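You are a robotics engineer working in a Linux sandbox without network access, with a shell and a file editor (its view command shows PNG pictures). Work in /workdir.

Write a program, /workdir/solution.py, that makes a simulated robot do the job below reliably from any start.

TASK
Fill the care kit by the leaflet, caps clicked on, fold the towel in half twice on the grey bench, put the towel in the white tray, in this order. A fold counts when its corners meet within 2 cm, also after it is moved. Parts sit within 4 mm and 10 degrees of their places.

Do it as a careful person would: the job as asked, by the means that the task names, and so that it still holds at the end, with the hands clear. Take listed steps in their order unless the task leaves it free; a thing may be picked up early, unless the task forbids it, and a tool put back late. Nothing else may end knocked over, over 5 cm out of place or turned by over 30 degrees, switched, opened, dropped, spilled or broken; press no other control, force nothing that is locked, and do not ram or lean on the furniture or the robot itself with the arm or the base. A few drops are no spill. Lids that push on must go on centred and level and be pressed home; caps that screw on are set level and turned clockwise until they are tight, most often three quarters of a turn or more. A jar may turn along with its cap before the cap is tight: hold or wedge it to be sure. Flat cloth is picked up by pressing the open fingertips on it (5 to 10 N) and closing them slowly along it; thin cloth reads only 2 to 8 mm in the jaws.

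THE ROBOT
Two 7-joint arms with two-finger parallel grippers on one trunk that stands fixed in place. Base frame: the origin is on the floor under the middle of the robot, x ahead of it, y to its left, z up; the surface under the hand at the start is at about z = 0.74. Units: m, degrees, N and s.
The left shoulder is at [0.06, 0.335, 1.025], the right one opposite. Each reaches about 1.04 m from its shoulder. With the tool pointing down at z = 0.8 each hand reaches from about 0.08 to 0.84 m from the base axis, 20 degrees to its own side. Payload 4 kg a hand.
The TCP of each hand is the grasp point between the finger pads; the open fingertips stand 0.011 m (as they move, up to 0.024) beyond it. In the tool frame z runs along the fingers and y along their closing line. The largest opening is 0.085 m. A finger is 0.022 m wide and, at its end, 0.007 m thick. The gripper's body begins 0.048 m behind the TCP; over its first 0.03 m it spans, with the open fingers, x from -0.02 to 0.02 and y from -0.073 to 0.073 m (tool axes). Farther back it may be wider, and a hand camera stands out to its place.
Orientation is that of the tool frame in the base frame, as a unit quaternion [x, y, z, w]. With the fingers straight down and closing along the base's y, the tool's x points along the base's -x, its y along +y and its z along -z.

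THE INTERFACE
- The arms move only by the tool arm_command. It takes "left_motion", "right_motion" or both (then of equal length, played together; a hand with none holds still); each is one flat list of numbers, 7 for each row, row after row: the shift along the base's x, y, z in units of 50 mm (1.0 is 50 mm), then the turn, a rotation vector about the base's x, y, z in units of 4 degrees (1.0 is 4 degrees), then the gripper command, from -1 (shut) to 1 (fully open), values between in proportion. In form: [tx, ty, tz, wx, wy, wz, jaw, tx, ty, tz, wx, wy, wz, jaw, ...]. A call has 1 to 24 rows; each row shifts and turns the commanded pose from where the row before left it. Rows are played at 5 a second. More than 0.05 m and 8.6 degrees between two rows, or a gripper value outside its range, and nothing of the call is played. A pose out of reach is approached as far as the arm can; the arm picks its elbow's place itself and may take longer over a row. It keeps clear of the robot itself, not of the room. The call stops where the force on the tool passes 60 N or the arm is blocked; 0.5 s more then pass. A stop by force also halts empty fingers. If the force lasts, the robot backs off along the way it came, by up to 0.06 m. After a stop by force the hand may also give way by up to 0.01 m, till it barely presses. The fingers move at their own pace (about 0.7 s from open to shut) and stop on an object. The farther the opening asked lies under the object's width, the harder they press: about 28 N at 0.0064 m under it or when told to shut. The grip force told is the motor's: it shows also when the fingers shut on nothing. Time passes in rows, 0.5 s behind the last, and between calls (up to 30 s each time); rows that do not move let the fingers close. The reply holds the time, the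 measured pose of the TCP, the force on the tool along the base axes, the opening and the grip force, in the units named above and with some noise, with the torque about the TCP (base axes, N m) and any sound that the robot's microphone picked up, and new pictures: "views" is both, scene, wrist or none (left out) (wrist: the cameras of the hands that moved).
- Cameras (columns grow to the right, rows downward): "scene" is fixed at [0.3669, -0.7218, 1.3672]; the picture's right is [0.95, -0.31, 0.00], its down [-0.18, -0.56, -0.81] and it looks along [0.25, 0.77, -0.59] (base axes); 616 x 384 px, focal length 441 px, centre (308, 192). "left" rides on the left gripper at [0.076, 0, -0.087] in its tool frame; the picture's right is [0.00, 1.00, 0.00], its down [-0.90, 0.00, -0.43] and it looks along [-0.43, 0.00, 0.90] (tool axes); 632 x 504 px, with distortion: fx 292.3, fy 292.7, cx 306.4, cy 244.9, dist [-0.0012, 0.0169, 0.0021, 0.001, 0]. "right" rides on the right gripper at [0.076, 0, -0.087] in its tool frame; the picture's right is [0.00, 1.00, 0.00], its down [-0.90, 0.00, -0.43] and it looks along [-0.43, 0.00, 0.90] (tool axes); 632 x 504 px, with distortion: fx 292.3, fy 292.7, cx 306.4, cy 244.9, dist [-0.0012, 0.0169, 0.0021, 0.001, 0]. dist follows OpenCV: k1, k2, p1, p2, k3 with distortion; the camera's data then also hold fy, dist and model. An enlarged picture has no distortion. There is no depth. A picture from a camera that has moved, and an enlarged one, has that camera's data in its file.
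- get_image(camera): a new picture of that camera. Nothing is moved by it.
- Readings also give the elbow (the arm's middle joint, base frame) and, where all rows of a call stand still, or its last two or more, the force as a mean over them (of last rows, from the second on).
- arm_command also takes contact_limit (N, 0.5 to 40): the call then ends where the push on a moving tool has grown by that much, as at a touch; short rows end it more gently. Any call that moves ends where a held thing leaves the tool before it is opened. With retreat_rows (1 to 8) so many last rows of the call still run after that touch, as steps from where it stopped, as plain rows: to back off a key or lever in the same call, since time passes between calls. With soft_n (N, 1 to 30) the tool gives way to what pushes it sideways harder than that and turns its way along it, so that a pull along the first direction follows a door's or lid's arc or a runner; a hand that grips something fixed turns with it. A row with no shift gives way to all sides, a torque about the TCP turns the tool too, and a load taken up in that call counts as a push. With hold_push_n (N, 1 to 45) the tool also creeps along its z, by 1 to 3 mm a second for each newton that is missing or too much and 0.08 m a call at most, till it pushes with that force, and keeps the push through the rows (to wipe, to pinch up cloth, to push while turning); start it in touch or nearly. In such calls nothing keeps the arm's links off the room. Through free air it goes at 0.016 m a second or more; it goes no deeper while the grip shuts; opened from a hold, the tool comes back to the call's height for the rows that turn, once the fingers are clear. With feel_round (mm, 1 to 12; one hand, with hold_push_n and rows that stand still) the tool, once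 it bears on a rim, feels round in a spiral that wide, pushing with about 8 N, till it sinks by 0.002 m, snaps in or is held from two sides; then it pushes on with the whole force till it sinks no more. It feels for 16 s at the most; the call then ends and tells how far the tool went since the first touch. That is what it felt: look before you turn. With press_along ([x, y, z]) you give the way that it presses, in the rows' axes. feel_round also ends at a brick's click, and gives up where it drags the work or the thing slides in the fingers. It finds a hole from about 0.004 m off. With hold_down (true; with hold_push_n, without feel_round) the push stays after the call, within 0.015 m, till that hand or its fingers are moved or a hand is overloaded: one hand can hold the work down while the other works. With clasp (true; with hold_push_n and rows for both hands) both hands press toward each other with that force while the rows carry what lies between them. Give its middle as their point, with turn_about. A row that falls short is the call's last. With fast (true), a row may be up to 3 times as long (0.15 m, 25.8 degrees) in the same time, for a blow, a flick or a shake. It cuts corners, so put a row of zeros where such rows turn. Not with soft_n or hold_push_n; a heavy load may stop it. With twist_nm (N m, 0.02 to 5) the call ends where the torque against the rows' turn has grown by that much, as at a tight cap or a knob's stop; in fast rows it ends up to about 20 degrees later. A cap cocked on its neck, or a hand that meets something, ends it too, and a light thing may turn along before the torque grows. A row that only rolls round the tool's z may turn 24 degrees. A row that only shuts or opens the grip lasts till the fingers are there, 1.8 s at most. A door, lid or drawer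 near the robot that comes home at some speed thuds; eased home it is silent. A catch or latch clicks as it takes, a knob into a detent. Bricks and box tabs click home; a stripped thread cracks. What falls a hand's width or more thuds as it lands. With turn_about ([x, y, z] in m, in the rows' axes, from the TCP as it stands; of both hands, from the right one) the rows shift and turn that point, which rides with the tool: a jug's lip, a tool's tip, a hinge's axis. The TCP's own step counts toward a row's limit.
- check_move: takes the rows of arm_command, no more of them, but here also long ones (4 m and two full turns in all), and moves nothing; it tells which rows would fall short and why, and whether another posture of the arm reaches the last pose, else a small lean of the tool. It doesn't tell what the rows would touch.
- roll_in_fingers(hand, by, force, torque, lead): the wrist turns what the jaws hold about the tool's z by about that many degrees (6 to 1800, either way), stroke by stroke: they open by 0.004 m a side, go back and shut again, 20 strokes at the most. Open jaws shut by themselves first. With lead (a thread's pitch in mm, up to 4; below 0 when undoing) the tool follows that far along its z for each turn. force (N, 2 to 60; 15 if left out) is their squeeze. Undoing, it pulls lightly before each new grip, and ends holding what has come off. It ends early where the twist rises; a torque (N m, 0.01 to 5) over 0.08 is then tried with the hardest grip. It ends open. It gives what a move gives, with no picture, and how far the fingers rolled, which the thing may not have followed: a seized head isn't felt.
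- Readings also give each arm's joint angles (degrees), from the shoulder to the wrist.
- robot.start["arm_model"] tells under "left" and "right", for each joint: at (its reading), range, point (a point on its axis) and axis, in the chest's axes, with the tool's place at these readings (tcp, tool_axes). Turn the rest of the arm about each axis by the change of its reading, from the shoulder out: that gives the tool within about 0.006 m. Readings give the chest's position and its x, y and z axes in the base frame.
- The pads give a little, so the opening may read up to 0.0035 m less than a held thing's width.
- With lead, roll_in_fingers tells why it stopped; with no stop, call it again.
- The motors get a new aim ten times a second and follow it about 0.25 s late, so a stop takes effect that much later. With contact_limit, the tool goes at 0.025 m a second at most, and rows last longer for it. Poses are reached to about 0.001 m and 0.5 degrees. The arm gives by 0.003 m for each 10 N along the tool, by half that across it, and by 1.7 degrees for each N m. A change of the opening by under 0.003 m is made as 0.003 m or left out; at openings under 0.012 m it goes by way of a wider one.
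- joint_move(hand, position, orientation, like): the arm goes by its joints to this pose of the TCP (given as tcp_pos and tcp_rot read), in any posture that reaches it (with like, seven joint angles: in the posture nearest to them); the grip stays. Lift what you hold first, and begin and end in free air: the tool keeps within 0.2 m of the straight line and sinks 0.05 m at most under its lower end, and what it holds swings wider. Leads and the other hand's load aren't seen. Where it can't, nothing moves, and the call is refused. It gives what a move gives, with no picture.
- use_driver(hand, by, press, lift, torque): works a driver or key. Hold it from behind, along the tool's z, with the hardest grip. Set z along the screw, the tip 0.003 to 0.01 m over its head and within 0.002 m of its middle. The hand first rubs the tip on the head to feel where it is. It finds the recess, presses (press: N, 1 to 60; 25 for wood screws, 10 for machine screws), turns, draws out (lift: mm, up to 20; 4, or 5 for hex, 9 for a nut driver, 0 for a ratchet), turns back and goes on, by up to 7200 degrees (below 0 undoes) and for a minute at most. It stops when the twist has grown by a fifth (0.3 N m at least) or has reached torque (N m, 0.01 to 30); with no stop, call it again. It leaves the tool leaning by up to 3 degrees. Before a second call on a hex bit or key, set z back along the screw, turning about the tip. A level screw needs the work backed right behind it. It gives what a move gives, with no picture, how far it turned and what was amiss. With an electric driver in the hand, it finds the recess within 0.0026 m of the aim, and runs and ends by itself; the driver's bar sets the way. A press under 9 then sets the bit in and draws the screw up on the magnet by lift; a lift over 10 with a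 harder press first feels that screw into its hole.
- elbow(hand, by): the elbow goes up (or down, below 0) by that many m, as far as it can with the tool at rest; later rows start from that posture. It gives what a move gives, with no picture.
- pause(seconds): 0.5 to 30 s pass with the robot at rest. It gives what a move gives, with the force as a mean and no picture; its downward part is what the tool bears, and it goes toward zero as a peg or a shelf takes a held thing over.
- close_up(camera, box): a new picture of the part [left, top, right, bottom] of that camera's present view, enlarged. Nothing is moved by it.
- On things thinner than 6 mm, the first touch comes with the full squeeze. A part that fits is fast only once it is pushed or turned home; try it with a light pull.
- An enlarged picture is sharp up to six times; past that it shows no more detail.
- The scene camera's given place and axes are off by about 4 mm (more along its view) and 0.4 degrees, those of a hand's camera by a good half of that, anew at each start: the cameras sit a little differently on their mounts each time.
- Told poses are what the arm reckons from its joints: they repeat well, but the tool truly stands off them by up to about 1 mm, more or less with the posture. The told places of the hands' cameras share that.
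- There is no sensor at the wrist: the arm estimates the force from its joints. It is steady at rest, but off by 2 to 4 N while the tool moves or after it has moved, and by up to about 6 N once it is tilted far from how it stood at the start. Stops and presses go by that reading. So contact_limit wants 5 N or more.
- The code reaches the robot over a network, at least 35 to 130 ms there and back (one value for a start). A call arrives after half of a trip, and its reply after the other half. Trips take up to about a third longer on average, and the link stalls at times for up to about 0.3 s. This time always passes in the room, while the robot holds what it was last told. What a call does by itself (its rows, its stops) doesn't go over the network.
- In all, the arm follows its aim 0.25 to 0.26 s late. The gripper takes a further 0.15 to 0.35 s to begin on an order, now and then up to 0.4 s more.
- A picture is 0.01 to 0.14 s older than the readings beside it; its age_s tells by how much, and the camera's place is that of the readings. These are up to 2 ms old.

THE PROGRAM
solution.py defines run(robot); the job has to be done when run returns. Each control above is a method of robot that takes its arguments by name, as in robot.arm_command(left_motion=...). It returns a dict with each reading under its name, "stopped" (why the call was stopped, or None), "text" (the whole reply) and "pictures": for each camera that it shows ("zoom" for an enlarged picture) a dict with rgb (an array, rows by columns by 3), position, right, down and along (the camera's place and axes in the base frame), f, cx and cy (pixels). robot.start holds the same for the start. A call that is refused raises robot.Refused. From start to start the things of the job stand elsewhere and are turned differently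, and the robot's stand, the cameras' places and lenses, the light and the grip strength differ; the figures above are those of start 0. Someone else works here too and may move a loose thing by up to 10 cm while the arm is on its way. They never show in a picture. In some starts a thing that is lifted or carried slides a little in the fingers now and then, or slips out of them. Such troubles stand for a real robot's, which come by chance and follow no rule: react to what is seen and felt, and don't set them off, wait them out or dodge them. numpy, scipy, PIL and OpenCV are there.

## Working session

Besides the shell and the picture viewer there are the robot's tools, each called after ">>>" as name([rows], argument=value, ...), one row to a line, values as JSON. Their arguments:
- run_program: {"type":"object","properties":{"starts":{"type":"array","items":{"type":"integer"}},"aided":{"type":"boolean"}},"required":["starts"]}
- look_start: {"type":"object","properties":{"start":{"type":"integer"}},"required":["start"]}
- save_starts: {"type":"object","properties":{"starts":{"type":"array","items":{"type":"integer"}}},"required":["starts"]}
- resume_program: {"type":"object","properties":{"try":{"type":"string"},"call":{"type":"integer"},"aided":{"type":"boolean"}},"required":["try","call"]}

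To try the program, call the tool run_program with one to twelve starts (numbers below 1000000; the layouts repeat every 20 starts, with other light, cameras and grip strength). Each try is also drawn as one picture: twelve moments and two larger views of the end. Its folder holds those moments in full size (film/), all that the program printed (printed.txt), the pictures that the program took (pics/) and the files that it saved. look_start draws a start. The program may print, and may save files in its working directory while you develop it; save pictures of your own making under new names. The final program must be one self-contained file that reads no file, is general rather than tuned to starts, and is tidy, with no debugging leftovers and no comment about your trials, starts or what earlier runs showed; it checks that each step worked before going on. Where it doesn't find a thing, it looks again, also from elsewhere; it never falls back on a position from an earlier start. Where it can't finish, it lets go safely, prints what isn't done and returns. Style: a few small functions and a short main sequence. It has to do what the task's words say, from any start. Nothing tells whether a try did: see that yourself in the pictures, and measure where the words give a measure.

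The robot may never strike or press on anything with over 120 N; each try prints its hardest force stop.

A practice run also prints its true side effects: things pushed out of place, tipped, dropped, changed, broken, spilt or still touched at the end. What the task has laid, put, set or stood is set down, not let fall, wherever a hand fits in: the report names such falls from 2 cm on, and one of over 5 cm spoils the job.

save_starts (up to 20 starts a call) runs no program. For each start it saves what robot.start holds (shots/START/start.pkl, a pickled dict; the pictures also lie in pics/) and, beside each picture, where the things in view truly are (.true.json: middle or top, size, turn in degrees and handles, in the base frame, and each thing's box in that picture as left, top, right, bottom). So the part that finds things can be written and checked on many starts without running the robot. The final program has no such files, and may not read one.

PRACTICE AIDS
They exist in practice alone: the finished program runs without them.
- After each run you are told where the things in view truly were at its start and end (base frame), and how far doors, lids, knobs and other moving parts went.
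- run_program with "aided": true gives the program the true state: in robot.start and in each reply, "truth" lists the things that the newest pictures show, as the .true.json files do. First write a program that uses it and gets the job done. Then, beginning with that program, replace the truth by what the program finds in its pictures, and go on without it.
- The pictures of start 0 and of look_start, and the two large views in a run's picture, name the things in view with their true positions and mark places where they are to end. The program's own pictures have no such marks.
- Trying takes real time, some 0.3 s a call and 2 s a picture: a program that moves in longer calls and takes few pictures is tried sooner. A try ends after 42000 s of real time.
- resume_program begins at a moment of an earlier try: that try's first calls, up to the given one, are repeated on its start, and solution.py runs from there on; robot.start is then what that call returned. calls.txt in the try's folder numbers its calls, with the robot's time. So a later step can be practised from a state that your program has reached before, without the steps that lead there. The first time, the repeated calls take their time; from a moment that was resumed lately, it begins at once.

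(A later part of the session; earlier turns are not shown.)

View /workdir/viz/a.png

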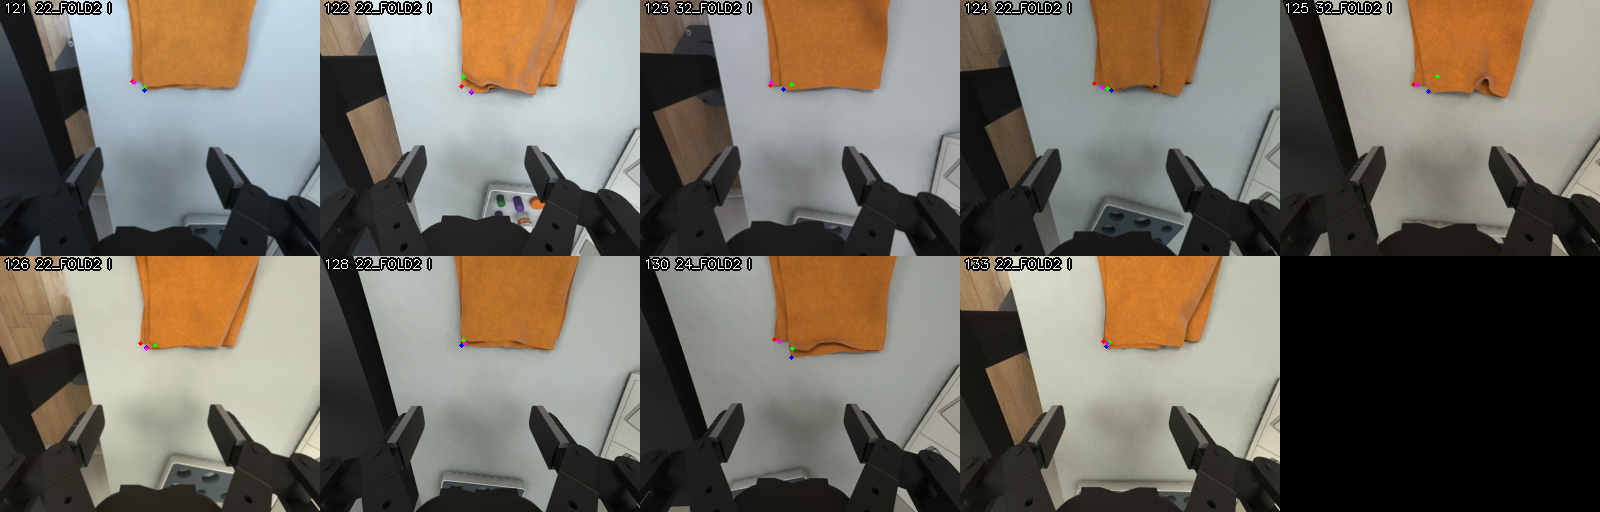

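```bash
cd /workdir && cat > f2.py <<'E'
import sys,re,glob,numpy as np,dev
run=sys.argv[1]
for s in sys.argv[2:]:
    L=open(f'runs/{run}_start{s}/log.txt').read().split('\n'); bx,by=dev.BENCH[int(s)%20]; left=(by+0.6425)*1000
    i0=max(i for i,l in enumerate(L) if l.startswith('FOLD1')); print('==',s,[l for l in L if l.startswith('KIT')][0][14:],'(y from left edge; bottomL topL | bottomR topR)'); order=None
    for i in range(i0,len(L)):
        l=L[i]; tag=l.split(' ')[0]
        if ' real' in l and tag in('FOLD1','slid','under','gripped','arc2','over','off','patted'):
            c=np.array(eval(L[i+1].strip().split(']]')[0]+']]'))-[0,round(left),0]
            if order is None:
                k=np.argsort(-c[:,1]); order=sorted(k[:2])+sorted(k[2:])
            w=re.findall(r' w([\d.]+)',l); p=np.array(eval(re.search(r'\|l (\[.*?\])',l)[1]))*1000-[0,left,740]
            print(f' {tag:7s} w{w[0]:4s}',' '.join(f'{x},{y},{z}' for x,y,z in c[order]),' tcp',p.round().astype(int).tolist() if tag in('gripped','over') else '')
            if tag=='patted': break
        elif re.search('edge |stack err|corner \[',l): print('    ',l.strip()[:110])
E
python3 f2.py 049 120 127 121 123 124 128 130; python3 z2.py 6 266 '049_120,127,121,123,124,128,130,122,126,133:FOLD1:left:w' '049_120,127,121,123,124,128,130,122,126,133:1[4-9]_gripped|2._gripped:scene' 
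```

```text
== 120 (0.055, False, True) (y from left edge; bottomL topL | bottomR topR)
 FOLD1   w84.8 442,-45,1 442,-49,3 418,-337,1 428,-340,3  tcp 
     corner [([439.0, 362.0], 82, 0.82)]
 slid    w84.8 443,20,-18 442,26,2 442,-265,1 451,-267,3  tcp 
     edge 0.0 overhang 0.016
 under   w70.7 453,25,-10 442,24,10 442,-265,1 451,-267,3  tcp 
 gripped w10.2 453,27,-11 441,24,4 442,-265,1 451,-267,3  tcp [494, 30, 8]
 slid    w84.8 444,15,-29 439,30,-13 442,-255,1 451,-257,3  tcp 
     edge 0.0 overhang 0.015
 under   w70.4 452,31,-10 441,35,9 442,-255,1 451,-257,3  tcp 
 gripped w9.0  456,24,-20 446,38,0 442,-255,1 451,-257,3  tcp [494, 28, 8]
 slid    w84.8 442,4,-39 441,28,-32 443,-244,1 453,-246,3  tcp 
     edge 0.0 overhang 0.012
== 127 (0.07, True, False) (y from left edge; bottomL topL | bottomR topR)
 FOLD1   w85.2 489,-33,1 485,-42,13 473,-328,2 474,-327,4  tcp 
     corner [([486.0, 223.0], 87, 0.8)]
 slid    w85.2 491,22,-17 487,23,2 489,-266,2 490,-265,4  tcp 
     edge 0.0 overhang 0.012
 slid    w85.2 490,20,-34 486,31,-16 490,-252,2 491,-251,4  tcp 
     edge 0.0 overhang 0.011
 slid    w85.2 490,17,-49 486,33,-36 490,-236,2 491,-235,4  tcp 
     edge 0.0 overhang 0.01
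== 121 (0.07, False, True) (y from left edge; bottomL topL | bottomR topR)
 FOLD1   w85.1 336,-40,1 335,-40,7 313,-331,6 315,-332,7  tcp 
     corner [([334.0, 319.0], 84, 0.83)]
 slid    w85.1 337,22,-14 335,28,-1 333,-265,6 334,-266,7  tcp 
     edge 0.0 overhang 0.023
 under   w70.7 338,25,-7 334,27,4 333,-265,6 334,-266,7  tcp 
 gripped w2.4  339,27,-6 334,28,6 333,-265,6 334,-266,7  tcp [404, 28, 10]
 arc2    w2.4  343,-172,124 349,-184,117 333,-260,6 334,-262,7  tcp 
     corner [([329.0, 91.0], 79, 0.66)]
     stack err [[-3, 0], [-2, -2]]
 arc2    w2.4  348,-255,57 357,-262,46 333,-260,6 334,-262,7  tcp 
     corner [([331.0, 119.0], 109, 0.02), ([342.0, 95.0], 103, 0.34)]
     stack err [[10, 4], [-13, 4]]
 over    w2.4  348,-259,20 354,-268,3 330,-255,1 332,-256,2  tcp [412, -248, 32]
 off     w18.5 347,-262,11 345,-268,1 328,-254,1 330,-255,3  tcp 
     corner [([328.0, 105.0], 114, 0.06), ([347.0, 88.0], 120, 0.02)]
 patted  w84.7 347,-262,11 344,-268,2 328,-254,1 330,-255,3  tcp 
== 123 (0.07, True, True) (y from left edge; bottomL topL | bottomR topR)
 FOLD1   w84.7 443,-30,3 431,-19,1 411,-314,11 409,-310,1  tcp 
     corner [([431.0, 287.0], 89, 0.98)]
 slid    w84.7 445,18,-5 433,26,-11 432,-268,10 429,-264,1  tcp 
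     edge 0.0 overhang 0.018
 under   w70.7 447,19,0 436,29,-4 431,-268,10 429,-264,1  tcp 
 gripped w2.8  444,18,3 435,29,1 431,-268,10 429,-264,1  tcp [501, 29, 10]
 arc2    w2.4  470,-176,97 453,-184,113 431,-268,10 429,-264,1  tcp 
     corner [([430.0, 36.0], 90, 0.93)]
     stack err [[1, 1], [3, -3]]
 arc2    w2.4  460,-253,49 443,-258,65 430,-268,9 429,-265,1  tcp 
     corner [([441.0, 37.0], 122, 0.0)]
     stack err [[13, 2], [14, -1]]
 over    w2.4  461,-260,15 449,-269,18 429,-266,9 428,-262,1  tcp [512, -254, 31]
 off     w18.5 460,-263,12 448,-271,10 428,-266,7 428,-262,1  tcp 
     corner [([429.0, 40.0], 106, 0.31), ([454.0, 32.0], 135, 0.0)]
 patted  w85.1 461,-261,9 447,-272,6 428,-266,8 427,-262,1  tcp 
== 124 (0.055, False, False) (y from left edge; bottomL topL | bottomR topR)
 FOLD1   w85.3 422,-43,1 421,-52,5 408,-337,1 418,-342,8  tcp 
     corner [([420.0, 312.0], 82, 0.81)]
 slid    w85.3 423,28,-7 422,20,3 423,-266,1 434,-271,8  tcp 
     edge 0.0 overhang 0.021
 under   w69.3 425,29,0 422,19,3 423,-266,1 434,-271,8  tcp 
 gripped w2.7  425,29,-1 420,19,4 423,-266,1 434,-271,8  tcp [476, 28, 10]
 arc2    w2.3  427,-163,130 430,-176,117 423,-264,1 435,-268,8  tcp 
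     corner [([432.0, 85.0], 82, 0.34)]
     stack err [[-1, 0], [11, -4]]
 arc2    w2.3  453,-256,63 452,-259,50 423,-264,1 435,-268,8  tcp 
     corner [([430.0, 88.0], 81, 0.46)]
     stack err [[-3, 3], [9, -1]]
 over    w2.3  443,-266,17 448,-271,13 422,-264,1 434,-268,7  tcp [486, -254, 31]
 off     w18.5 441,-271,5 447,-274,4 421,-263,1 433,-269,6  tcp 
     corner [([421.0, 91.0], 99, 0.43), ([447.0, 79.0], 131, 0.0)]
 patted  w85.3 440,-271,5 446,-274,4 421,-263,1 433,-269,4  tcp 
== 128 (0.055, False, True) (y from left edge; bottomL topL | bottomR topR)
 FOLD1   w85.2 329,-32,1 329,-32,3 296,-321,6 301,-323,6  tcp 
     corner [([329.0, 276.0], 89, 0.98)]
 slid    w85.2 332,14,-23 329,27,-7 329,-263,6 333,-264,6  tcp 
     edge 0.0 overhang 0.021
 under   w70.9 339,19,-15 330,25,0 329,-263,6 333,-264,6  tcp 
 gripped w2.9  334,29,-1 326,26,3 329,-263,6 333,-264,6  tcp [384, 30, 10]
 arc2    w2.3  333,-139,134 336,-176,121 330,-263,6 334,-264,6  tcp 
     corner [([328.0, 41.0], 83, 0.87)]
     stack err [[-4, 2], [0, 1]]
 arc2    w2.3  333,-234,79 339,-255,55 330,-263,6 334,-264,6  tcp 
     corner [([328.0, 41.0], 87, 0.84)]
     stack err [[-4, 2], [0, 1]]
 over    w2.3  334,-246,32 333,-264,11 330,-261,5 335,-262,4  tcp [385, -251, 30]
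 off     w17.9 332,-255,22 328,-265,5 329,-261,3 334,-263,3  tcp 
     corner [([328.0, 40.0], 92, 0.98)]
 patted  w85.2 332,-255,20 328,-265,5 329,-261,2 334,-262,3  tcp 
== 130 (0.07, False, True) (y from left edge; bottomL topL | bottomR topR)
 FOLD1   w84.7 352,-45,1 351,-52,10 311,-336,5 319,-340,5  tcp 
     corner [([350.0, 209.0], 86, 0.91)]
 slid    w84.7 358,11,-26 353,26,2 351,-263,5 359,-266,5  tcp 
     edge 0.0 overhang 0.017
 under   w72.0 369,22,-18 352,24,9 351,-263,5 359,-266,5  tcp 
 gripped w8.7  368,22,-21 350,23,8 351,-263,5 359,-266,5  tcp [419, 30, 8]
 slid    w85.1 358,10,-31 351,31,-12 352,-255,4 360,-257,5  tcp 
     edge 0.0 overhang 0.014
 under   w71.2 376,24,-21 353,34,4 352,-255,5 360,-257,5  tcp 
 gripped w3.2  376,11,-25 360,39,5 352,-254,5 360,-256,5  tcp [420, 29, 10]
 arc2    w2.9  374,-124,119 378,-189,132 351,-249,5 359,-251,5  tcp 
     corner [([350.0, 5.0], 79, 0.7)]
     stack err [[-7, 3], [1, 1]]
 arc2    w2.9  372,-196,75 392,-259,58 351,-249,5 359,-251,5  tcp 
     corner [([353.0, 30.0], 185, 0.0), ([362.0, 3.0], 94, 0.6)]
     stack err [[-28, 9], [5, 1]]
 over    w2.9  381,-213,22 407,-262,1 352,-249,4 360,-251,5  tcp [433, -239, 32]
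 off     w18.1 380,-256,31 378,-279,1 352,-248,6 360,-251,5  tcp 
     corner [([353.0, 9.0], 140, 0.0), ([379.0, -21.0], 125, 0.0)]
 patted  w84.7 384,-253,18 376,-279,1 351,-248,6 359,-250,5  tcp 
24/workdir/f2.py:15: SyntaxWarning: invalid escape sequence '\['
  elif re.search('edge |stack err|corner \[',l): print('    ',l.strip()[:110])
```

View /workdir/viz/a.png

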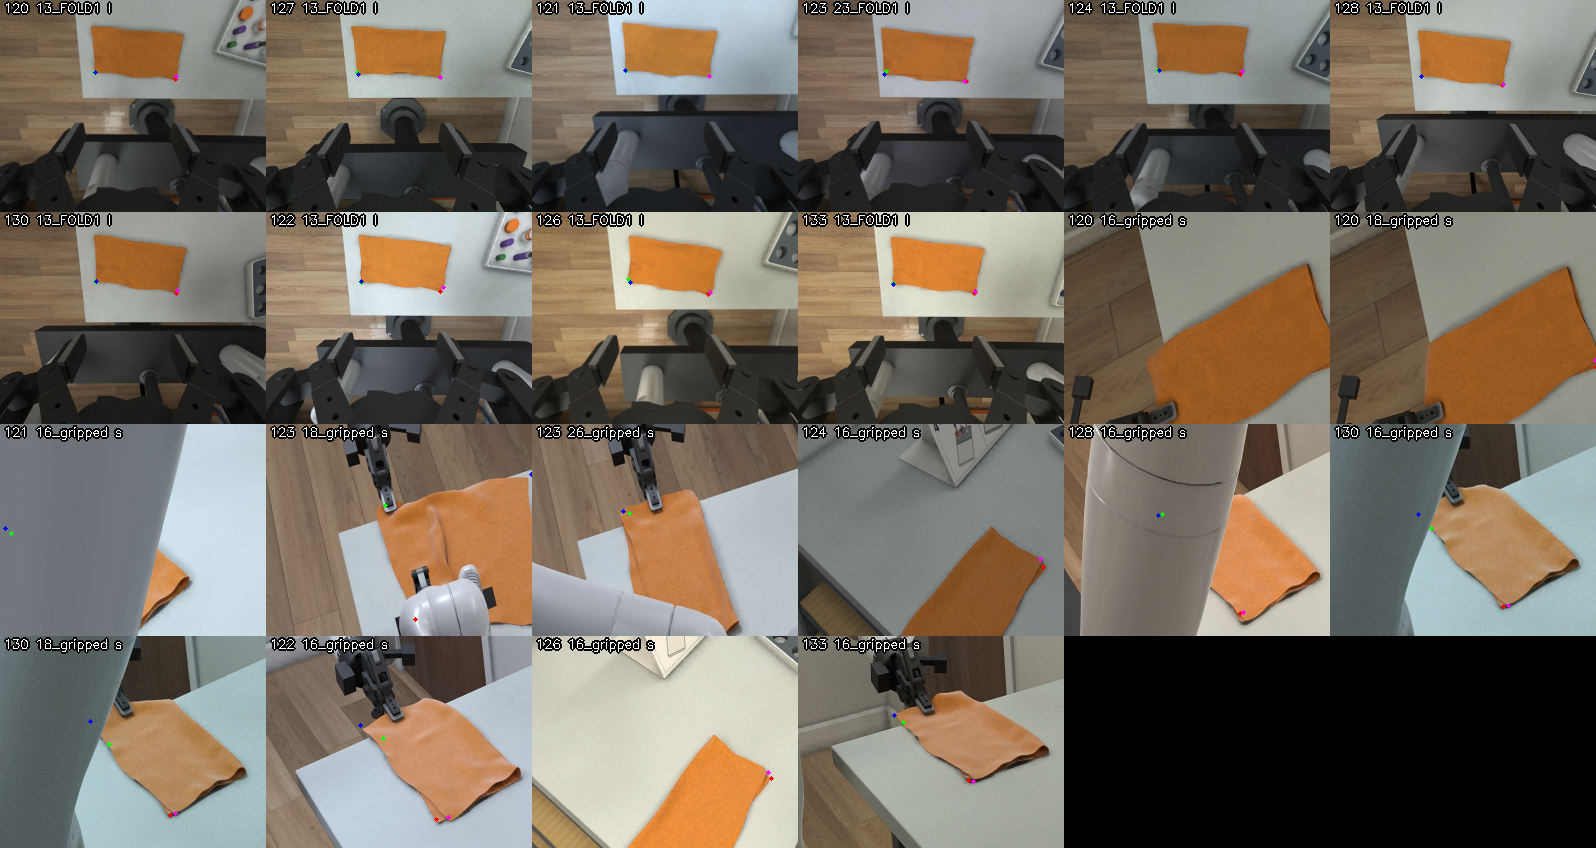

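```bash
cd /workdir && python3 - <<'E'
import re,numpy as np,dev
for s in (120,121,122,123,124,125,126,127,128,130,133,138):
    L=open(f'runs/049_start{s}/log.txt').read().split('\n'); bx,by=dev.BENCH[s%20]; left=round((by+0.6425)*1000); out=[]
    for i,l in enumerate(L):
        tag=l.split(' ')[0]
        if ' real' in l and tag in('slid','drawn','FOLD1'):
            c=np.array(eval(L[i+1].strip().split(']]')[0]+']]'))
            if tag=='slid': out.append('slid '+' '.join(f'c{k}({c[k,1]-left},{c[k,2]})' for k in range(4) if c[k,1]>left))
            elif tag=='drawn':
                k=[j for j in np.argsort(c[:,0])[:2]]; k.sort(key=lambda j:-c[j,1]); out.append(f'drawn z{c[k[0],2]},{c[k[1],2]} d{np.linalg.norm(c[k[0]]-c[k[1]]):.0f}')
        if 'near err' in l: out.append('gap'+','.join(re.findall(r"'gap', (-?\d+)",l))+' '+l.split()[-1])
    print(s,' | '.join(out))
E
python3 z2.py 5 320 '049_123,125,138,128,130:0._arc|1[0-2]_arc:left:w' '049_123,125,138,128,130:0[1-2]_lifted:scene' '049_123,125,138,128,130:0[2]_look:left:w'
```

```text
120 drawn z1,1 d289 | slid c2(26,-6) | drawn z1,1 d290 | gap0,-5 291 | gap0,-4 291 | slid c1(20,-18) c2(26,2) | slid c1(15,-29) c2(30,-13) | slid c1(4,-39) c2(28,-32)
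121 drawn z2,1 d295 | slid c2(31,-3) | drawn z2,11 d288 | gap0,-4 277 | gap0,-5 277 | slid c1(22,-14) c2(28,-1)
122 drawn z2,1 d290 | slid c2(29,-5) | drawn z1,2 d283 | gap1,-3 284 | gap1,-3 284 | slid c1(5,-27) c2(25,-1)
123 drawn z2,1 d293 | slid c2(28,-6) | drawn z3,11 d278 | gap9,8 256 | gap10,-4 261 | slid c1(13,-19) | drawn z3,1 d291 | gap1,0 293 | gap1,0 294 | slid c1(18,-5) c2(26,-11)
124 drawn z2,1 d292 | slid c2(28,-7) | drawn z3,1 d292 | gap3,-3 284 | gap1,-2 287 | slid c1(28,-7) c2(20,3)
125 drawn z1,1 d295 | slid c2(29,-6) | drawn z1,9 d265 | gap7,-10 263 | gap6,-8 264 | slid c1(5,-16) | drawn z2,1 d293 | gap2,1 295 | gap3,0 294 | slid c1(7,1) c2(25,-14)
126 drawn z2,1 d288 | slid c2(27,-2) | drawn z1,1 d288 | gap2,-4 285 | gap1,-5 286 | slid c1(19,-24) c2(28,-4)
127 drawn z1,1 d291 | slid c2(26,-7) | drawn z1,8 d291 | gap-2,-8 285 | gap-3,-8 284 | slid c1(22,-17) c2(23,2) | slid c1(20,-34) c2(31,-16) | slid c1(17,-49) c2(33,-36)
128 drawn z2,1 d289 | slid c2(28,-3) | drawn z1,8 d285 | gap5,-7 284 | gap4,-7 283 | slid c1(14,-23) c2(27,-7)
130 drawn z3,3 d292 | slid c2(30,-4) | drawn z1,8 d283 | gap13,-10 278 | gap7,-8 281 | slid c1(11,-26) c2(26,2) | slid c1(10,-31) c2(31,-12)
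133 drawn z2,1 d290 | slid c2(29,-7) | drawn z1,7 d287 | gap5,-7 280 | gap2,-6 284 | slid c1(14,-21) c2(27,-2)
138 drawn z1,1 d292 | slid c2(27,-5) | drawn z1,20 d285 | gap5,15 259 | gap3,-2 271
20
```

View /workdir/viz/a.png

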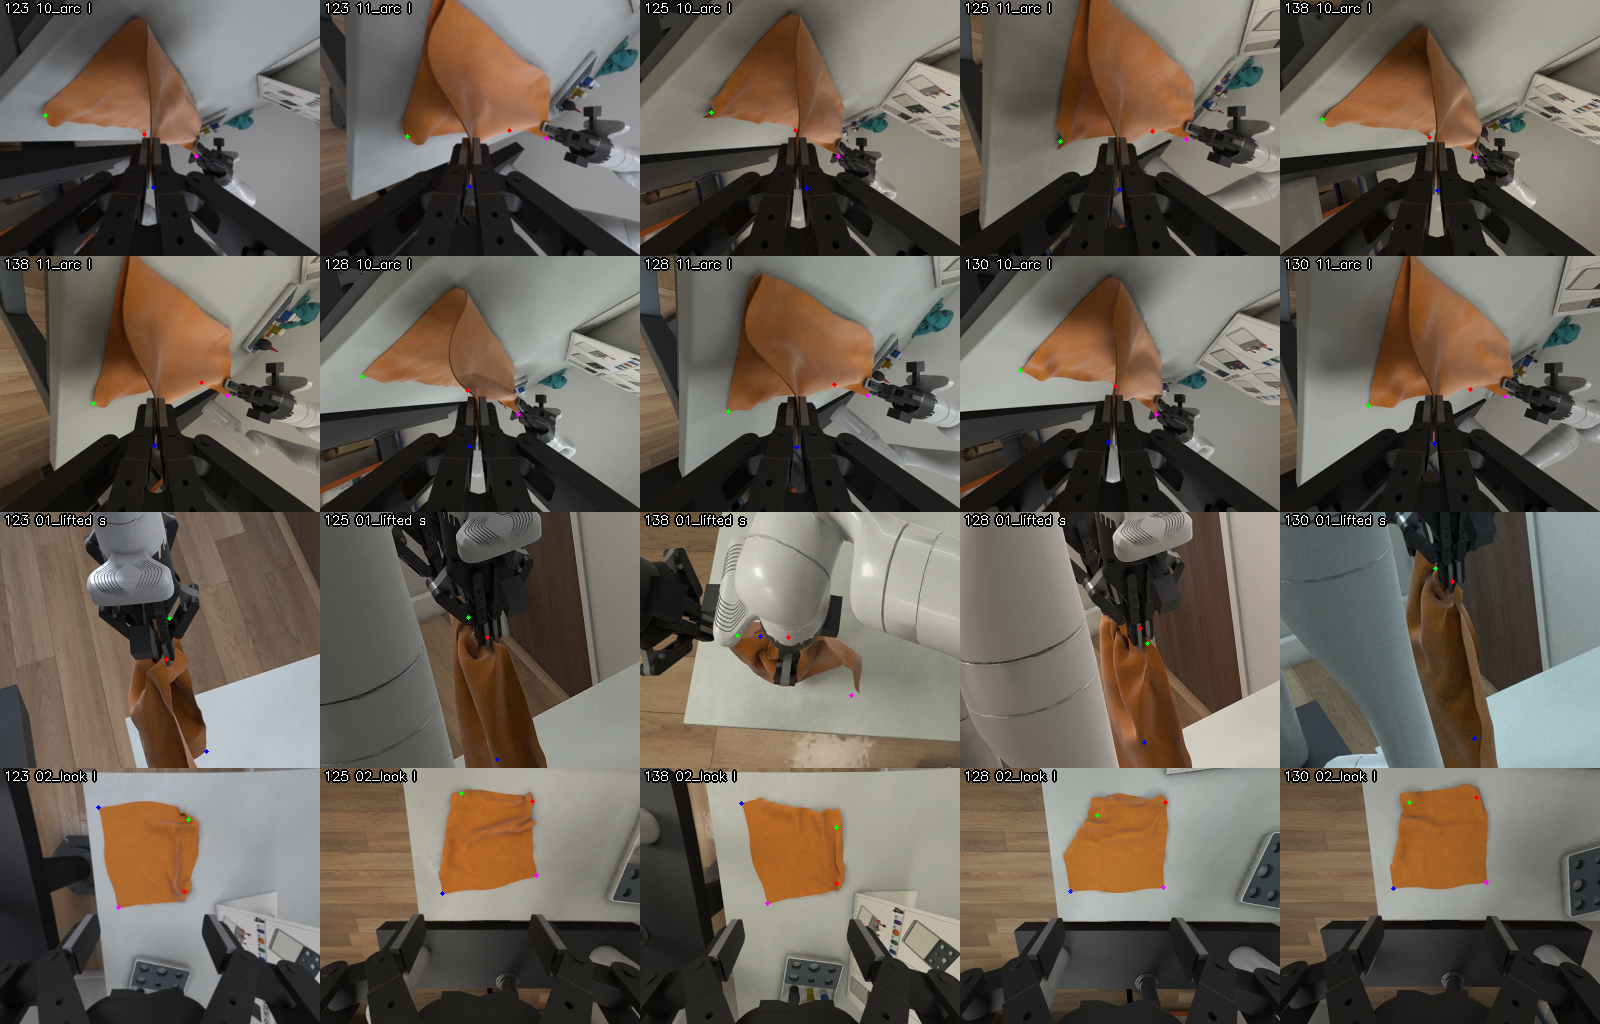

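```bash
cd /workdir; ls; wc -l src/*.py; cat src/a_base.py
```

```text
__pycache__
build.sh
cal011.pkl
dev.py
exp_face.py
exp_flap.py
exp_fold.py
exp_fold2.py
exp_grip.py
exp_kit1.py
exp_kit2.py
exp_lay.py
exp_pat.py
exp_reach.py
exp_reach2.py
exp_reach3.py
exp_reach4.py
exp_rel.py
exp_rel2.py
exp_towel1.py
exp_towel10.py
exp_towel11.py
exp_towel2.py
exp_towel3.py
exp_towel4.py
exp_towel5.py
exp_towel6.py
exp_towel7.py
exp_towel8.py
exp_towel9.py
f2.py
fake.py
j2.py
j3.py
jl.py
js.py
k10.py
k9.py
kd.py
kin.py
lib0.py
m1.py
m2.py
m3.py
m4.py
mont.py
old_a_base1.py
old_b_kit1.py
old_c_towel1.py
old_c_towel2.py
old_c_towel3.py
old_c_towel4.py
old_c_towel5.py
old_c_towel6.py
old_c_towel7.py
old_src10
old_src11
old_src8
old_src9
pe.py
pics
queue.txt
runs
shots
smoke_towel.py
sol.py
solution.py
src
start0
t1.py
t10.py
t11.py
t11b.py
t12.py
t13.py
t14.py
t15.py
t16.py
t17.py
t18.py
t19.py
t2.py
t20.py
t21.py
t3.py
t4.py
t5.py
t6.py
t7.py
t8.py
t9.py
tl.py
tl2.py
trays.json
truth.py
v1.py
v2.py
v3.py
viz
vz.py
z1.py
z2.py
  383 src/a_base.py
  493 src/b_kit.py
  273 src/c_towel.py
  499 src/d_fold.py
   31 src/e_main.py
 1679 total
"""Fill the care kit, fold the towel twice and lay it in the tray."""
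import itertools

import cv2
import numpy as np
from scipy import ndimage
from scipy.optimize import least_squares
from scipy.spatial.transform import Rotation

HANDS = ("left", "right")
SIDE = {"left": 1.0, "right": -1.0}
SHOULDER = {"left": np.array([0.06, 0.335, 1.025]), "right": np.array([0.06, -0.335, 1.025])}
WRIST_TO_TCP = 0.31
ARM_FOLDED, ARM_REACH = 0.262, 0.715
UPPER_ARM, FOREARM = 0.42, 0.315
OPEN = 0.085
BENCH_Z = 0.74
CAMERA_IN_TOOL = np.array([0.076, 0.0, -0.087])
CAMERA_PITCH = 25.5
UP = np.array([0.0, 0.0, 1.0])
FINGERS_DOWN = Rotation.from_quat([0.0, 1.0, 0.0, 0.0])
FELL_SHORT = "the arm fell short"
STEPS = ("fill the kit", "fold the towel twice", "put the towel in the tray")


class Failed(Exception):
    """A step of the job cannot be finished."""


# ---------------------------------------------------------------- geometry

def unit(v):
    return np.asarray(v, float) / max(np.linalg.norm(v), 1e-9)


def heading(degrees):
    return np.array([np.cos(np.radians(degrees)), np.sin(np.radians(degrees))])


def bearing(v):
    return float(np.degrees(np.arctan2(v[1], v[0])))


def wrap(degrees):
    return (degrees + 180.0) % 360.0 - 180.0


def across(v):
    return np.array([-v[1], v[0]])


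def from_frame(frame, xy):
    """Base-frame places of points that are given in a frame (x, y, yaw)."""
    xy = np.asarray(xy, float)
    return frame[:2] + xy[..., :1] * heading(frame[2]) + xy[..., 1:2] * heading(frame[2] + 90)


def to_frame(frame, xy):
    return (np.asarray(xy)[..., :2] - frame[:2]) @ np.array([heading(frame[2]), heading(frame[2] + 90)]).T


def at_height(xy, z):
    xy = np.asarray(xy, float)[..., :2]
    return np.concatenate([xy, np.broadcast_to(z, xy.shape[:-1])[..., None]], axis=-1)


# ---------------------------------------------------------------- motion
# A pose is [x, y, z, yaw, lean x, lean y, opening]. The yaw is not wrapped, so that it also
# says which way round the wrist turns; at 180 the camera is on the far side of the hand.
# The lean is the horizontal direction, in degrees, that the fingers point to.

def pose(position, yaw, lean=(0.0, 0.0), opening=OPEN):
    return np.array([*position, yaw, *lean, opening], float)


def changed(p, shift=(0.0, 0.0, 0.0), z=None, opening=None):
    p = p.copy()
    p[:3] += shift
    p[2] = p[2] if z is None else z
    p[6] = p[6] if opening is None else opening
    return p


def rotation(p):
    lean = Rotation.from_rotvec([p[5], -p[4], 0.0], degrees=True)
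    return lean * Rotation.from_euler("z", p[3], degrees=True) * FINGERS_DOWN


def finger_length(opening):
    """How far the fingertips stand beyond the TCP; the linkage pushes them out as it shuts."""
    return np.sqrt(0.0575 ** 2 - (opening / 2 - 0.0055) ** 2) - 0.033


def easy_yaw(hand, xy):
    """The yaw at which the last joint is in the middle of its range."""
    return 180.0 + bearing(np.asarray(xy)[:2] - SHOULDER[hand][:2])


def stretch(hand, p, shifts=0.0):
    """Distance from the shoulder to the wrist, also with the pose shifted."""
    return np.linalg.norm(p[:3] + shifts - WRIST_TO_TCP * rotation(p).apply(UP) - SHOULDER[hand], axis=-1)


def at_ease(hand, p):
    """Whether the arm reaches a pose without standing its upper arm on end."""
    return ARM_FOLDED + 0.01 < stretch(hand, p) < ARM_REACH and stretch(hand, p, -UPPER_ARM * UP) > FOREARM + 0.03


def within_reach(hand, p, outward=None):
    """The pose, with the fingers leant away from the shoulder or toward it as far as the arm needs."""
    p = p.copy()
    outward = unit(p[:2] - SHOULDER[hand][:2]) if outward is None else outward
    for _ in range(45):
        p[4:6] += outward * (int(stretch(hand, p) > ARM_REACH) - int(stretch(hand, p) < ARM_FOLDED))
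    return p


def rows(start, path):
    """The rows of arm_command that lead from a pose through the poses of a path."""
    numbers = []
    for last, p in zip([start, *path], path):
        turn = (rotation(p) * rotation(last).inv()).as_rotvec(degrees=True)
        numbers += [*(p[:3] - last[:3]) / 0.05, *turn / 4, np.clip(2 * p[6] / OPEN - 1, -1, 1)]
    return [float(v) for v in numbers]


class Arms:
    """Keeps the commanded pose of both hands and turns poses into rows."""

    def __init__(self, robot):
        self.robot = robot
        self.reply = robot.start
        self.pose = {}
        self.mount = {hand: np.zeros(6) for hand in HANDS}
        for hand in HANDS:
            yaw = easy_yaw(hand, self.position(hand)) - SIDE[hand] * self.reply[hand + "_joint angles"][6]
            self.pose[hand] = pose(self.position(hand), yaw, opening=min(self.width(hand), OPEN))
            self.sync(hand)

    def position(self, hand):
        return np.array(self.reply[hand + "_tcp_pos"])

    def force(self, hand):
        return np.array(self.reply[hand + "_force"])

    def width(self, hand):
        return self.reply[hand + "_gripper_width"]

    def sync(self, hand):
        """Take the measured pose as the commanded one."""
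        old = self.pose[hand]
        turn = Rotation.from_quat(self.reply[hand + "_tcp_rot"])
        along = turn.apply(UP)
        lean = unit(along[:2]) * np.degrees(np.arccos(min(-along[2], 1.0)))
        rest = rotation(pose(UP, 0.0, lean)).inv() * turn
        yaw = -bearing(rest.apply([1.0, 0.0, 0.0]))
        self.pose[hand] = pose(self.position(hand), old[3] + wrap(yaw - old[3]), lean, old[6])

    def send(self, paths, options):
        """One call with a pose a row for each hand in paths. Returns why it did not get to their end, if so."""
        self.reply = self.robot.arm_command(**{h + "_motion": rows(self.pose[h], path) for h, path in paths.items()}, **options)
        self.pose.update({h: path[-1].copy() for h, path in paths.items()})
        why = self.reply["stopped"] or (FELL_SHORT if any(map(self.astray, paths)) else None)
        for hand in paths if why else ():
            self.sync(hand)
        return why

    def play(self, paths, **options):
        """Play paths of any length; an arm that falls short gets a second try."""
        for first in range(0, len(next(iter(paths.values()))), 24):
            part = {h: path[first:first + 24] for h, path in paths.items()}
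            why = self.send(part, options)
            if why == FELL_SHORT:
                print("   short", {h: ((self.pose[h] - path[-1])[:6] * [1000, 1000, 1000, 1, 1, 1]).round().tolist() for h, path in part.items()})
                again = self.lines([{h: path[-1] for h, path in part.items()}], 0.03, 2)
                why = self.send({h: path[:24] for h, path in again.items()}, options)
            if why:
                return why
        return None

    def astray(self, hand):
        """Whether the hand is off its commanded pose without pressing on something."""
        turn = Rotation.from_quat(self.reply[hand + "_tcp_rot"]) * rotation(self.pose[hand]).inv()
        off = np.linalg.norm(self.position(hand) - self.pose[hand][:3]) > 0.008 or turn.magnitude() > np.radians(6)
        return off and np.linalg.norm(self.force(hand)) < 9

    def lines(self, goals, step, rest):
        """Paths that go straight through the goals, each a dict of poses by hand, then stand for rest rows."""
        paths = {hand: [self.pose[hand]] for hand in goals[0]}
        for goal in goals:
            spans = [np.abs(goal[hand] - path[-1]) for hand, path in paths.items()]
            count = max(max(np.linalg.norm(s[:3]) / step, (s[3] + np.linalg.norm(s[4:6])) / 8.4) for s in spans)
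            for hand, path in paths.items():
                path += list(np.linspace(path[-1], goal[hand], max(int(np.ceil(count - 1e-6)), 1) + 1)[1:])
        return {hand: path[1:] + path[-1:] * rest for hand, path in paths.items()}

    def move(self, *goals, step=0.04, rest=0, **options):
        return self.play(self.lines(goals, step, rest), **options)

    def go(self, hand, *poses, **options):
        return self.move(*[{hand: p} for p in poses], **options)

    def reaches(self, *goals):
        """Whether the hands could go straight through the goals, eight at the most."""
        motions = {}
        for hand in goals[0]:
            nodes = [self.pose[hand]] + [goal[hand] for goal in goals]
            motions[hand + "_motion"] = rows(nodes[0], [p for a, b in zip(nodes, nodes[1:]) for p in np.linspace(a, b, 4)[1:]])
        try:
            self.checked = self.robot.check_move(**motions)["text"]
            return "short" not in self.checked
        except self.robot.Refused:
            return False

    def twisted(self, hand):
        """Whether the arm has wound itself round its shoulder or has turned its wrist over."""
        joints, p = self.reply[hand + "_joint angles"], self.pose[hand]
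        toward = -SIDE[hand] * bearing(p[:3] - WRIST_TO_TCP * rotation(p).apply(UP) - SHOULDER[hand])
        return joints[1] < 0 or abs(joints[0] - toward) > 75 or joints[5] < 0

    def untwist(self, hand, p=None):
        """If the arm is twisted, go by its joints to a pose, or to the present one, in the usual posture."""
        if not self.twisted(hand):
            return
        p = self.pose[hand] if p is None else p
        wrist = p[:3] - WRIST_TO_TCP * rotation(p).apply(UP)
        like = [-SIDE[hand] * bearing(wrist - SHOULDER[hand]) - 15, 25, -25, 100, 10, 60, SIDE[hand] * (easy_yaw(hand, wrist) - p[3])]
        print("untwist", hand, self.reply[hand + "_joint angles"])
        try:
            self.reply = self.robot.joint_move(hand=hand, position=p[:3].tolist(), orientation=rotation(p).as_quat().tolist(),
                                               like=[float(np.clip(j, -170, 170)) for j in like])
        except self.robot.Refused as why:
            print("   now refused", why)
            return
        print("   now", self.reply[hand + "_joint angles"], self.reply["t"])
        self.pose[hand] = changed(p, opening=self.pose[hand][6])
        self.sync(hand)

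    def seen(self, hand):
        """The hand's picture from the end of the last move."""
        picture = self.reply.get("pictures", {}).get(hand) or self.robot.get_image(camera=hand)["pictures"][hand]
        return remounted(picture, self.mount[hand])

    def close_up(self, hand, picture, point, half):
        """An enlarged picture of what lies within half of a point in the hand's present picture."""
        size = np.clip(half * picture["f"] / np.linalg.norm(point - picture["position"]), 40, 200) * np.array([1.25, 1.0])
        middle = np.clip(project(picture, point), size, picture["rgb"].shape[1::-1] - size)
        reply = self.robot.close_up(camera=hand, box=[int(v) for v in (*middle - size, *middle + size)])
        return remounted(reply["pictures"]["zoom"], self.mount[hand])


# ---------------------------------------------------------------- pictures

def project(picture, points):
    """Pixels of points in the base frame."""
    d = np.asarray(points, float) - picture["position"]
    depth = np.maximum(d @ picture["along"], 1e-3)
    x, y = d @ picture["right"] / depth, d @ picture["down"] / depth
    if "dist" in picture:
        k1, k2, p1, p2, k3 = picture["dist"]
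        r2 = np.minimum(x * x + y * y, 4.0)
        gain = 1 + r2 * (k1 + r2 * (k2 + r2 * k3))
        x, y = (x * gain + 2 * p1 * x * y + p2 * (r2 + 2 * x * x),
                y * gain + p1 * (r2 + 2 * y * y) + 2 * p2 * x * y)
    return np.stack([picture["cx"] + picture["f"] * x, picture["cy"] + picture.get("fy", picture["f"]) * y], axis=-1)


def triangulate(pictures, pixels, guess):
    """The point that is seen at a pixel of each picture, and by how much the lines of sight miss it."""
    def misses(point):
        return np.concatenate([(project(p, point) - pixel) / p["f"] * np.linalg.norm(guess - p["position"]) for p, pixel in zip(pictures, pixels)])

    fit = least_squares(misses, guess, method="lm")
    return fit.x, np.abs(fit.fun).max()


def sample(image, pixels, outside=0.0):
    """Values of an image at pixels (rows by columns by 2) that count from the picture's corner."""
    pixels = (pixels - 0.5).astype(np.float32)
    return cv2.remap(image, pixels[..., 0], pixels[..., 1], cv2.INTER_LINEAR,
                     borderMode=cv2.BORDER_CONSTANT, borderValue=[outside] * 4)


class Plan:
    """A square grid on a level plane; the first index runs along x, the second along y."""

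    def __init__(self, centre, half, cell, z):
        self.cell, self.z = cell, z
        self.size = 2 * int(round(half / cell)) + 1
        self.origin = np.asarray(centre, float)[:2] - cell * (self.size // 2)
        self.points = at_height(self.place(np.moveaxis(np.indices((self.size, self.size)), 0, -1)), z)

    def place(self, index):
        return self.origin + self.cell * np.asarray(index)

    def index(self, xy):
        return (np.asarray(xy)[..., :2] - self.origin) / self.cell

    def draw(self, picture, image, outside=0.0):
        return sample(image, project(picture, self.points), outside)


def remounted(picture, mount):
    """The picture with its camera shifted and turned in its own axes."""
    axes = np.array([picture["right"], picture["down"], picture["along"]])
    right, down, along = Rotation.from_rotvec(mount[3:]).as_matrix().T @ axes
    return dict(picture, position=picture["position"] + mount[:3] @ axes, right=right, down=down, along=along)


def in_view(picture, pixels):
    """Which pixels lie in the picture and clear of the fingers."""
    rows, columns = picture["rgb"].shape[:2]
    fingers = (pixels[..., 1] > picture["cy"] + 25) & ("dist" in picture)
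    return (pixels > 2).all(axis=-1) & (pixels < [columns - 2, rows - 2]).all(axis=-1) & ~fingers


def steps_seen(picture, frame, model, reach):
    """Where the steps from dark to light of a model (rows of x, y, z and the way to the light side) are seen:
    model points, pixels and normals in m a pixel. Also how many of the model's points were in view."""
    model = np.array(model)
    points = at_height(from_frame(frame, model), model[:, 2])
    outward = at_height(from_frame(frame * [0, 0, 1], model[:, 3:]), 0.0)
    offsets = np.linspace(-reach, reach, 41)
    lines = project(picture, points[:, None] + offsets[:, None] * outward[:, None])
    rise = np.gradient(sample(cv2.GaussianBlur(picture["rgb"].mean(axis=2), (0, 0), 0.7), lines), offsets, axis=1)
    peak = rise.argmax(axis=1)
    weight = np.maximum(rise - 0.5 * rise.max(axis=1, keepdims=True), 0) * (np.abs(offsets - offsets[peak, None]) < 0.0015)
    found = points + outward * (weight @ offsets / (weight.sum(axis=1) + 1e-9))[:, None]
    pixels = project(picture, found)
    tangent = project(picture, found + 0.001 * np.cross(outward, UP)) - pixels
    scale = np.linalg.norm(found - picture["position"], axis=1) / picture["f"] / (np.linalg.norm(tangent, axis=1) + 1e-9)
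    visible = in_view(picture, lines).all(axis=1)
    seen = visible & (peak > 1) & (peak < 39) & (rise.max(axis=1) > 12 * np.percentile(picture["rgb"][::8, ::8], 80))
    return model[seen, :3], pixels[seen], (tangent[:, ::-1] * [-1, 1] * scale[:, None])[seen], visible.sum()


def fit_edges(model_of, pictures, frame, mount, reach):
    """The frame of a thing with straight edges, the camera's mounting error (refined only from
    several pictures), and the share of the edges in view that agree with them."""
    steps = np.diag([0.001, 0.001, 0.4, 0.001, 0.001, 0.001, 0.003, 0.003, 0.003])[:9 if len(pictures) > 1 else 3]
    state = np.r_[frame, mount]
    for width in (reach, max(reach / 2, 0.003), 0.003, 0.002):
        edges = [steps_seen(remounted(p, state[3:]), state[:3], model_of(state[:3], p["position"]), width) for p in pictures]

        def gaps(trial):
            return 1000 * np.concatenate([
                ((project(remounted(picture, trial[3:]), at_height(from_frame(trial, model), model[:, 2])) - pixels) * normals).sum(axis=1)
                for picture, (model, pixels, normals, _) in zip(pictures, edges)])

        def misfit(change):
            trial, soft = state + change @ steps, 200 * width
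            return np.r_[soft * np.arctan(gaps(trial) / soft), 0.2 * change[:3], 500 * trial[3:6], 400 * trial[6:]]

        state = state + least_squares(misfit, np.zeros(len(steps)), max_nfev=15).x @ steps
    return state[:3], state[3:], np.sum(np.abs(gaps(state)) < 1.5) / (sum(edge[3] for edge in edges) + 15)


def bench_colour(picture):
    """The colour of the commonest plain, nearly grey surface in a picture."""
    rgb = cv2.GaussianBlur(picture["rgb"].astype(np.float32), (0, 0), 2)[::4, ::4].reshape(-1, 3) + 4
    tint = np.log(rgb[:, [0, 2]] / rgb[:, [1]])
    grey = (np.abs(tint).max(axis=1) < 0.28) & (rgb[:, 1] > 0.5 * np.percentile(rgb[:, 1], 90))
    if grey.sum() < 50:
        return np.full(3, 160.0)
    votes, *edges = np.histogram2d(*tint[grey].T, bins=56, range=[[-0.28, 0.28]] * 2)
    peak = np.unravel_index(ndimage.gaussian_filter(votes, 1.0).argmax(), votes.shape)
    mode = np.array([edge[k] + 0.005 for edge, k in zip(edges, peak)])
    return np.median(rgb[grey & (np.abs(tint - mode).max(axis=1) < 0.04)], axis=0)


def balanced(picture, white=None, blur=0.8):
    """The picture's colours relative to the bench's."""
    rgb = cv2.GaussianBlur(picture["rgb"].astype(np.float32), (0, 0), blur) + 4
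    return (rgb / (bench_colour(picture) if white is None else white)).astype(np.float32)


def view_pose(hand, target, distance, yaw, lean=0.0, off_axis=0.0, opening=OPEN):
    """A pose whose camera has the target off_axis degrees above the middle of its picture.
    The fingers lean toward the camera's side by lean degrees."""
    p = pose(UP, yaw, -lean * heading(yaw), opening)
    angle = np.radians(CAMERA_PITCH - off_axis)
    p[:3] = target - rotation(p).apply(CAMERA_IN_TOOL + distance * np.array([-np.sin(angle), 0.0, np.cos(angle)]))
    return p
```

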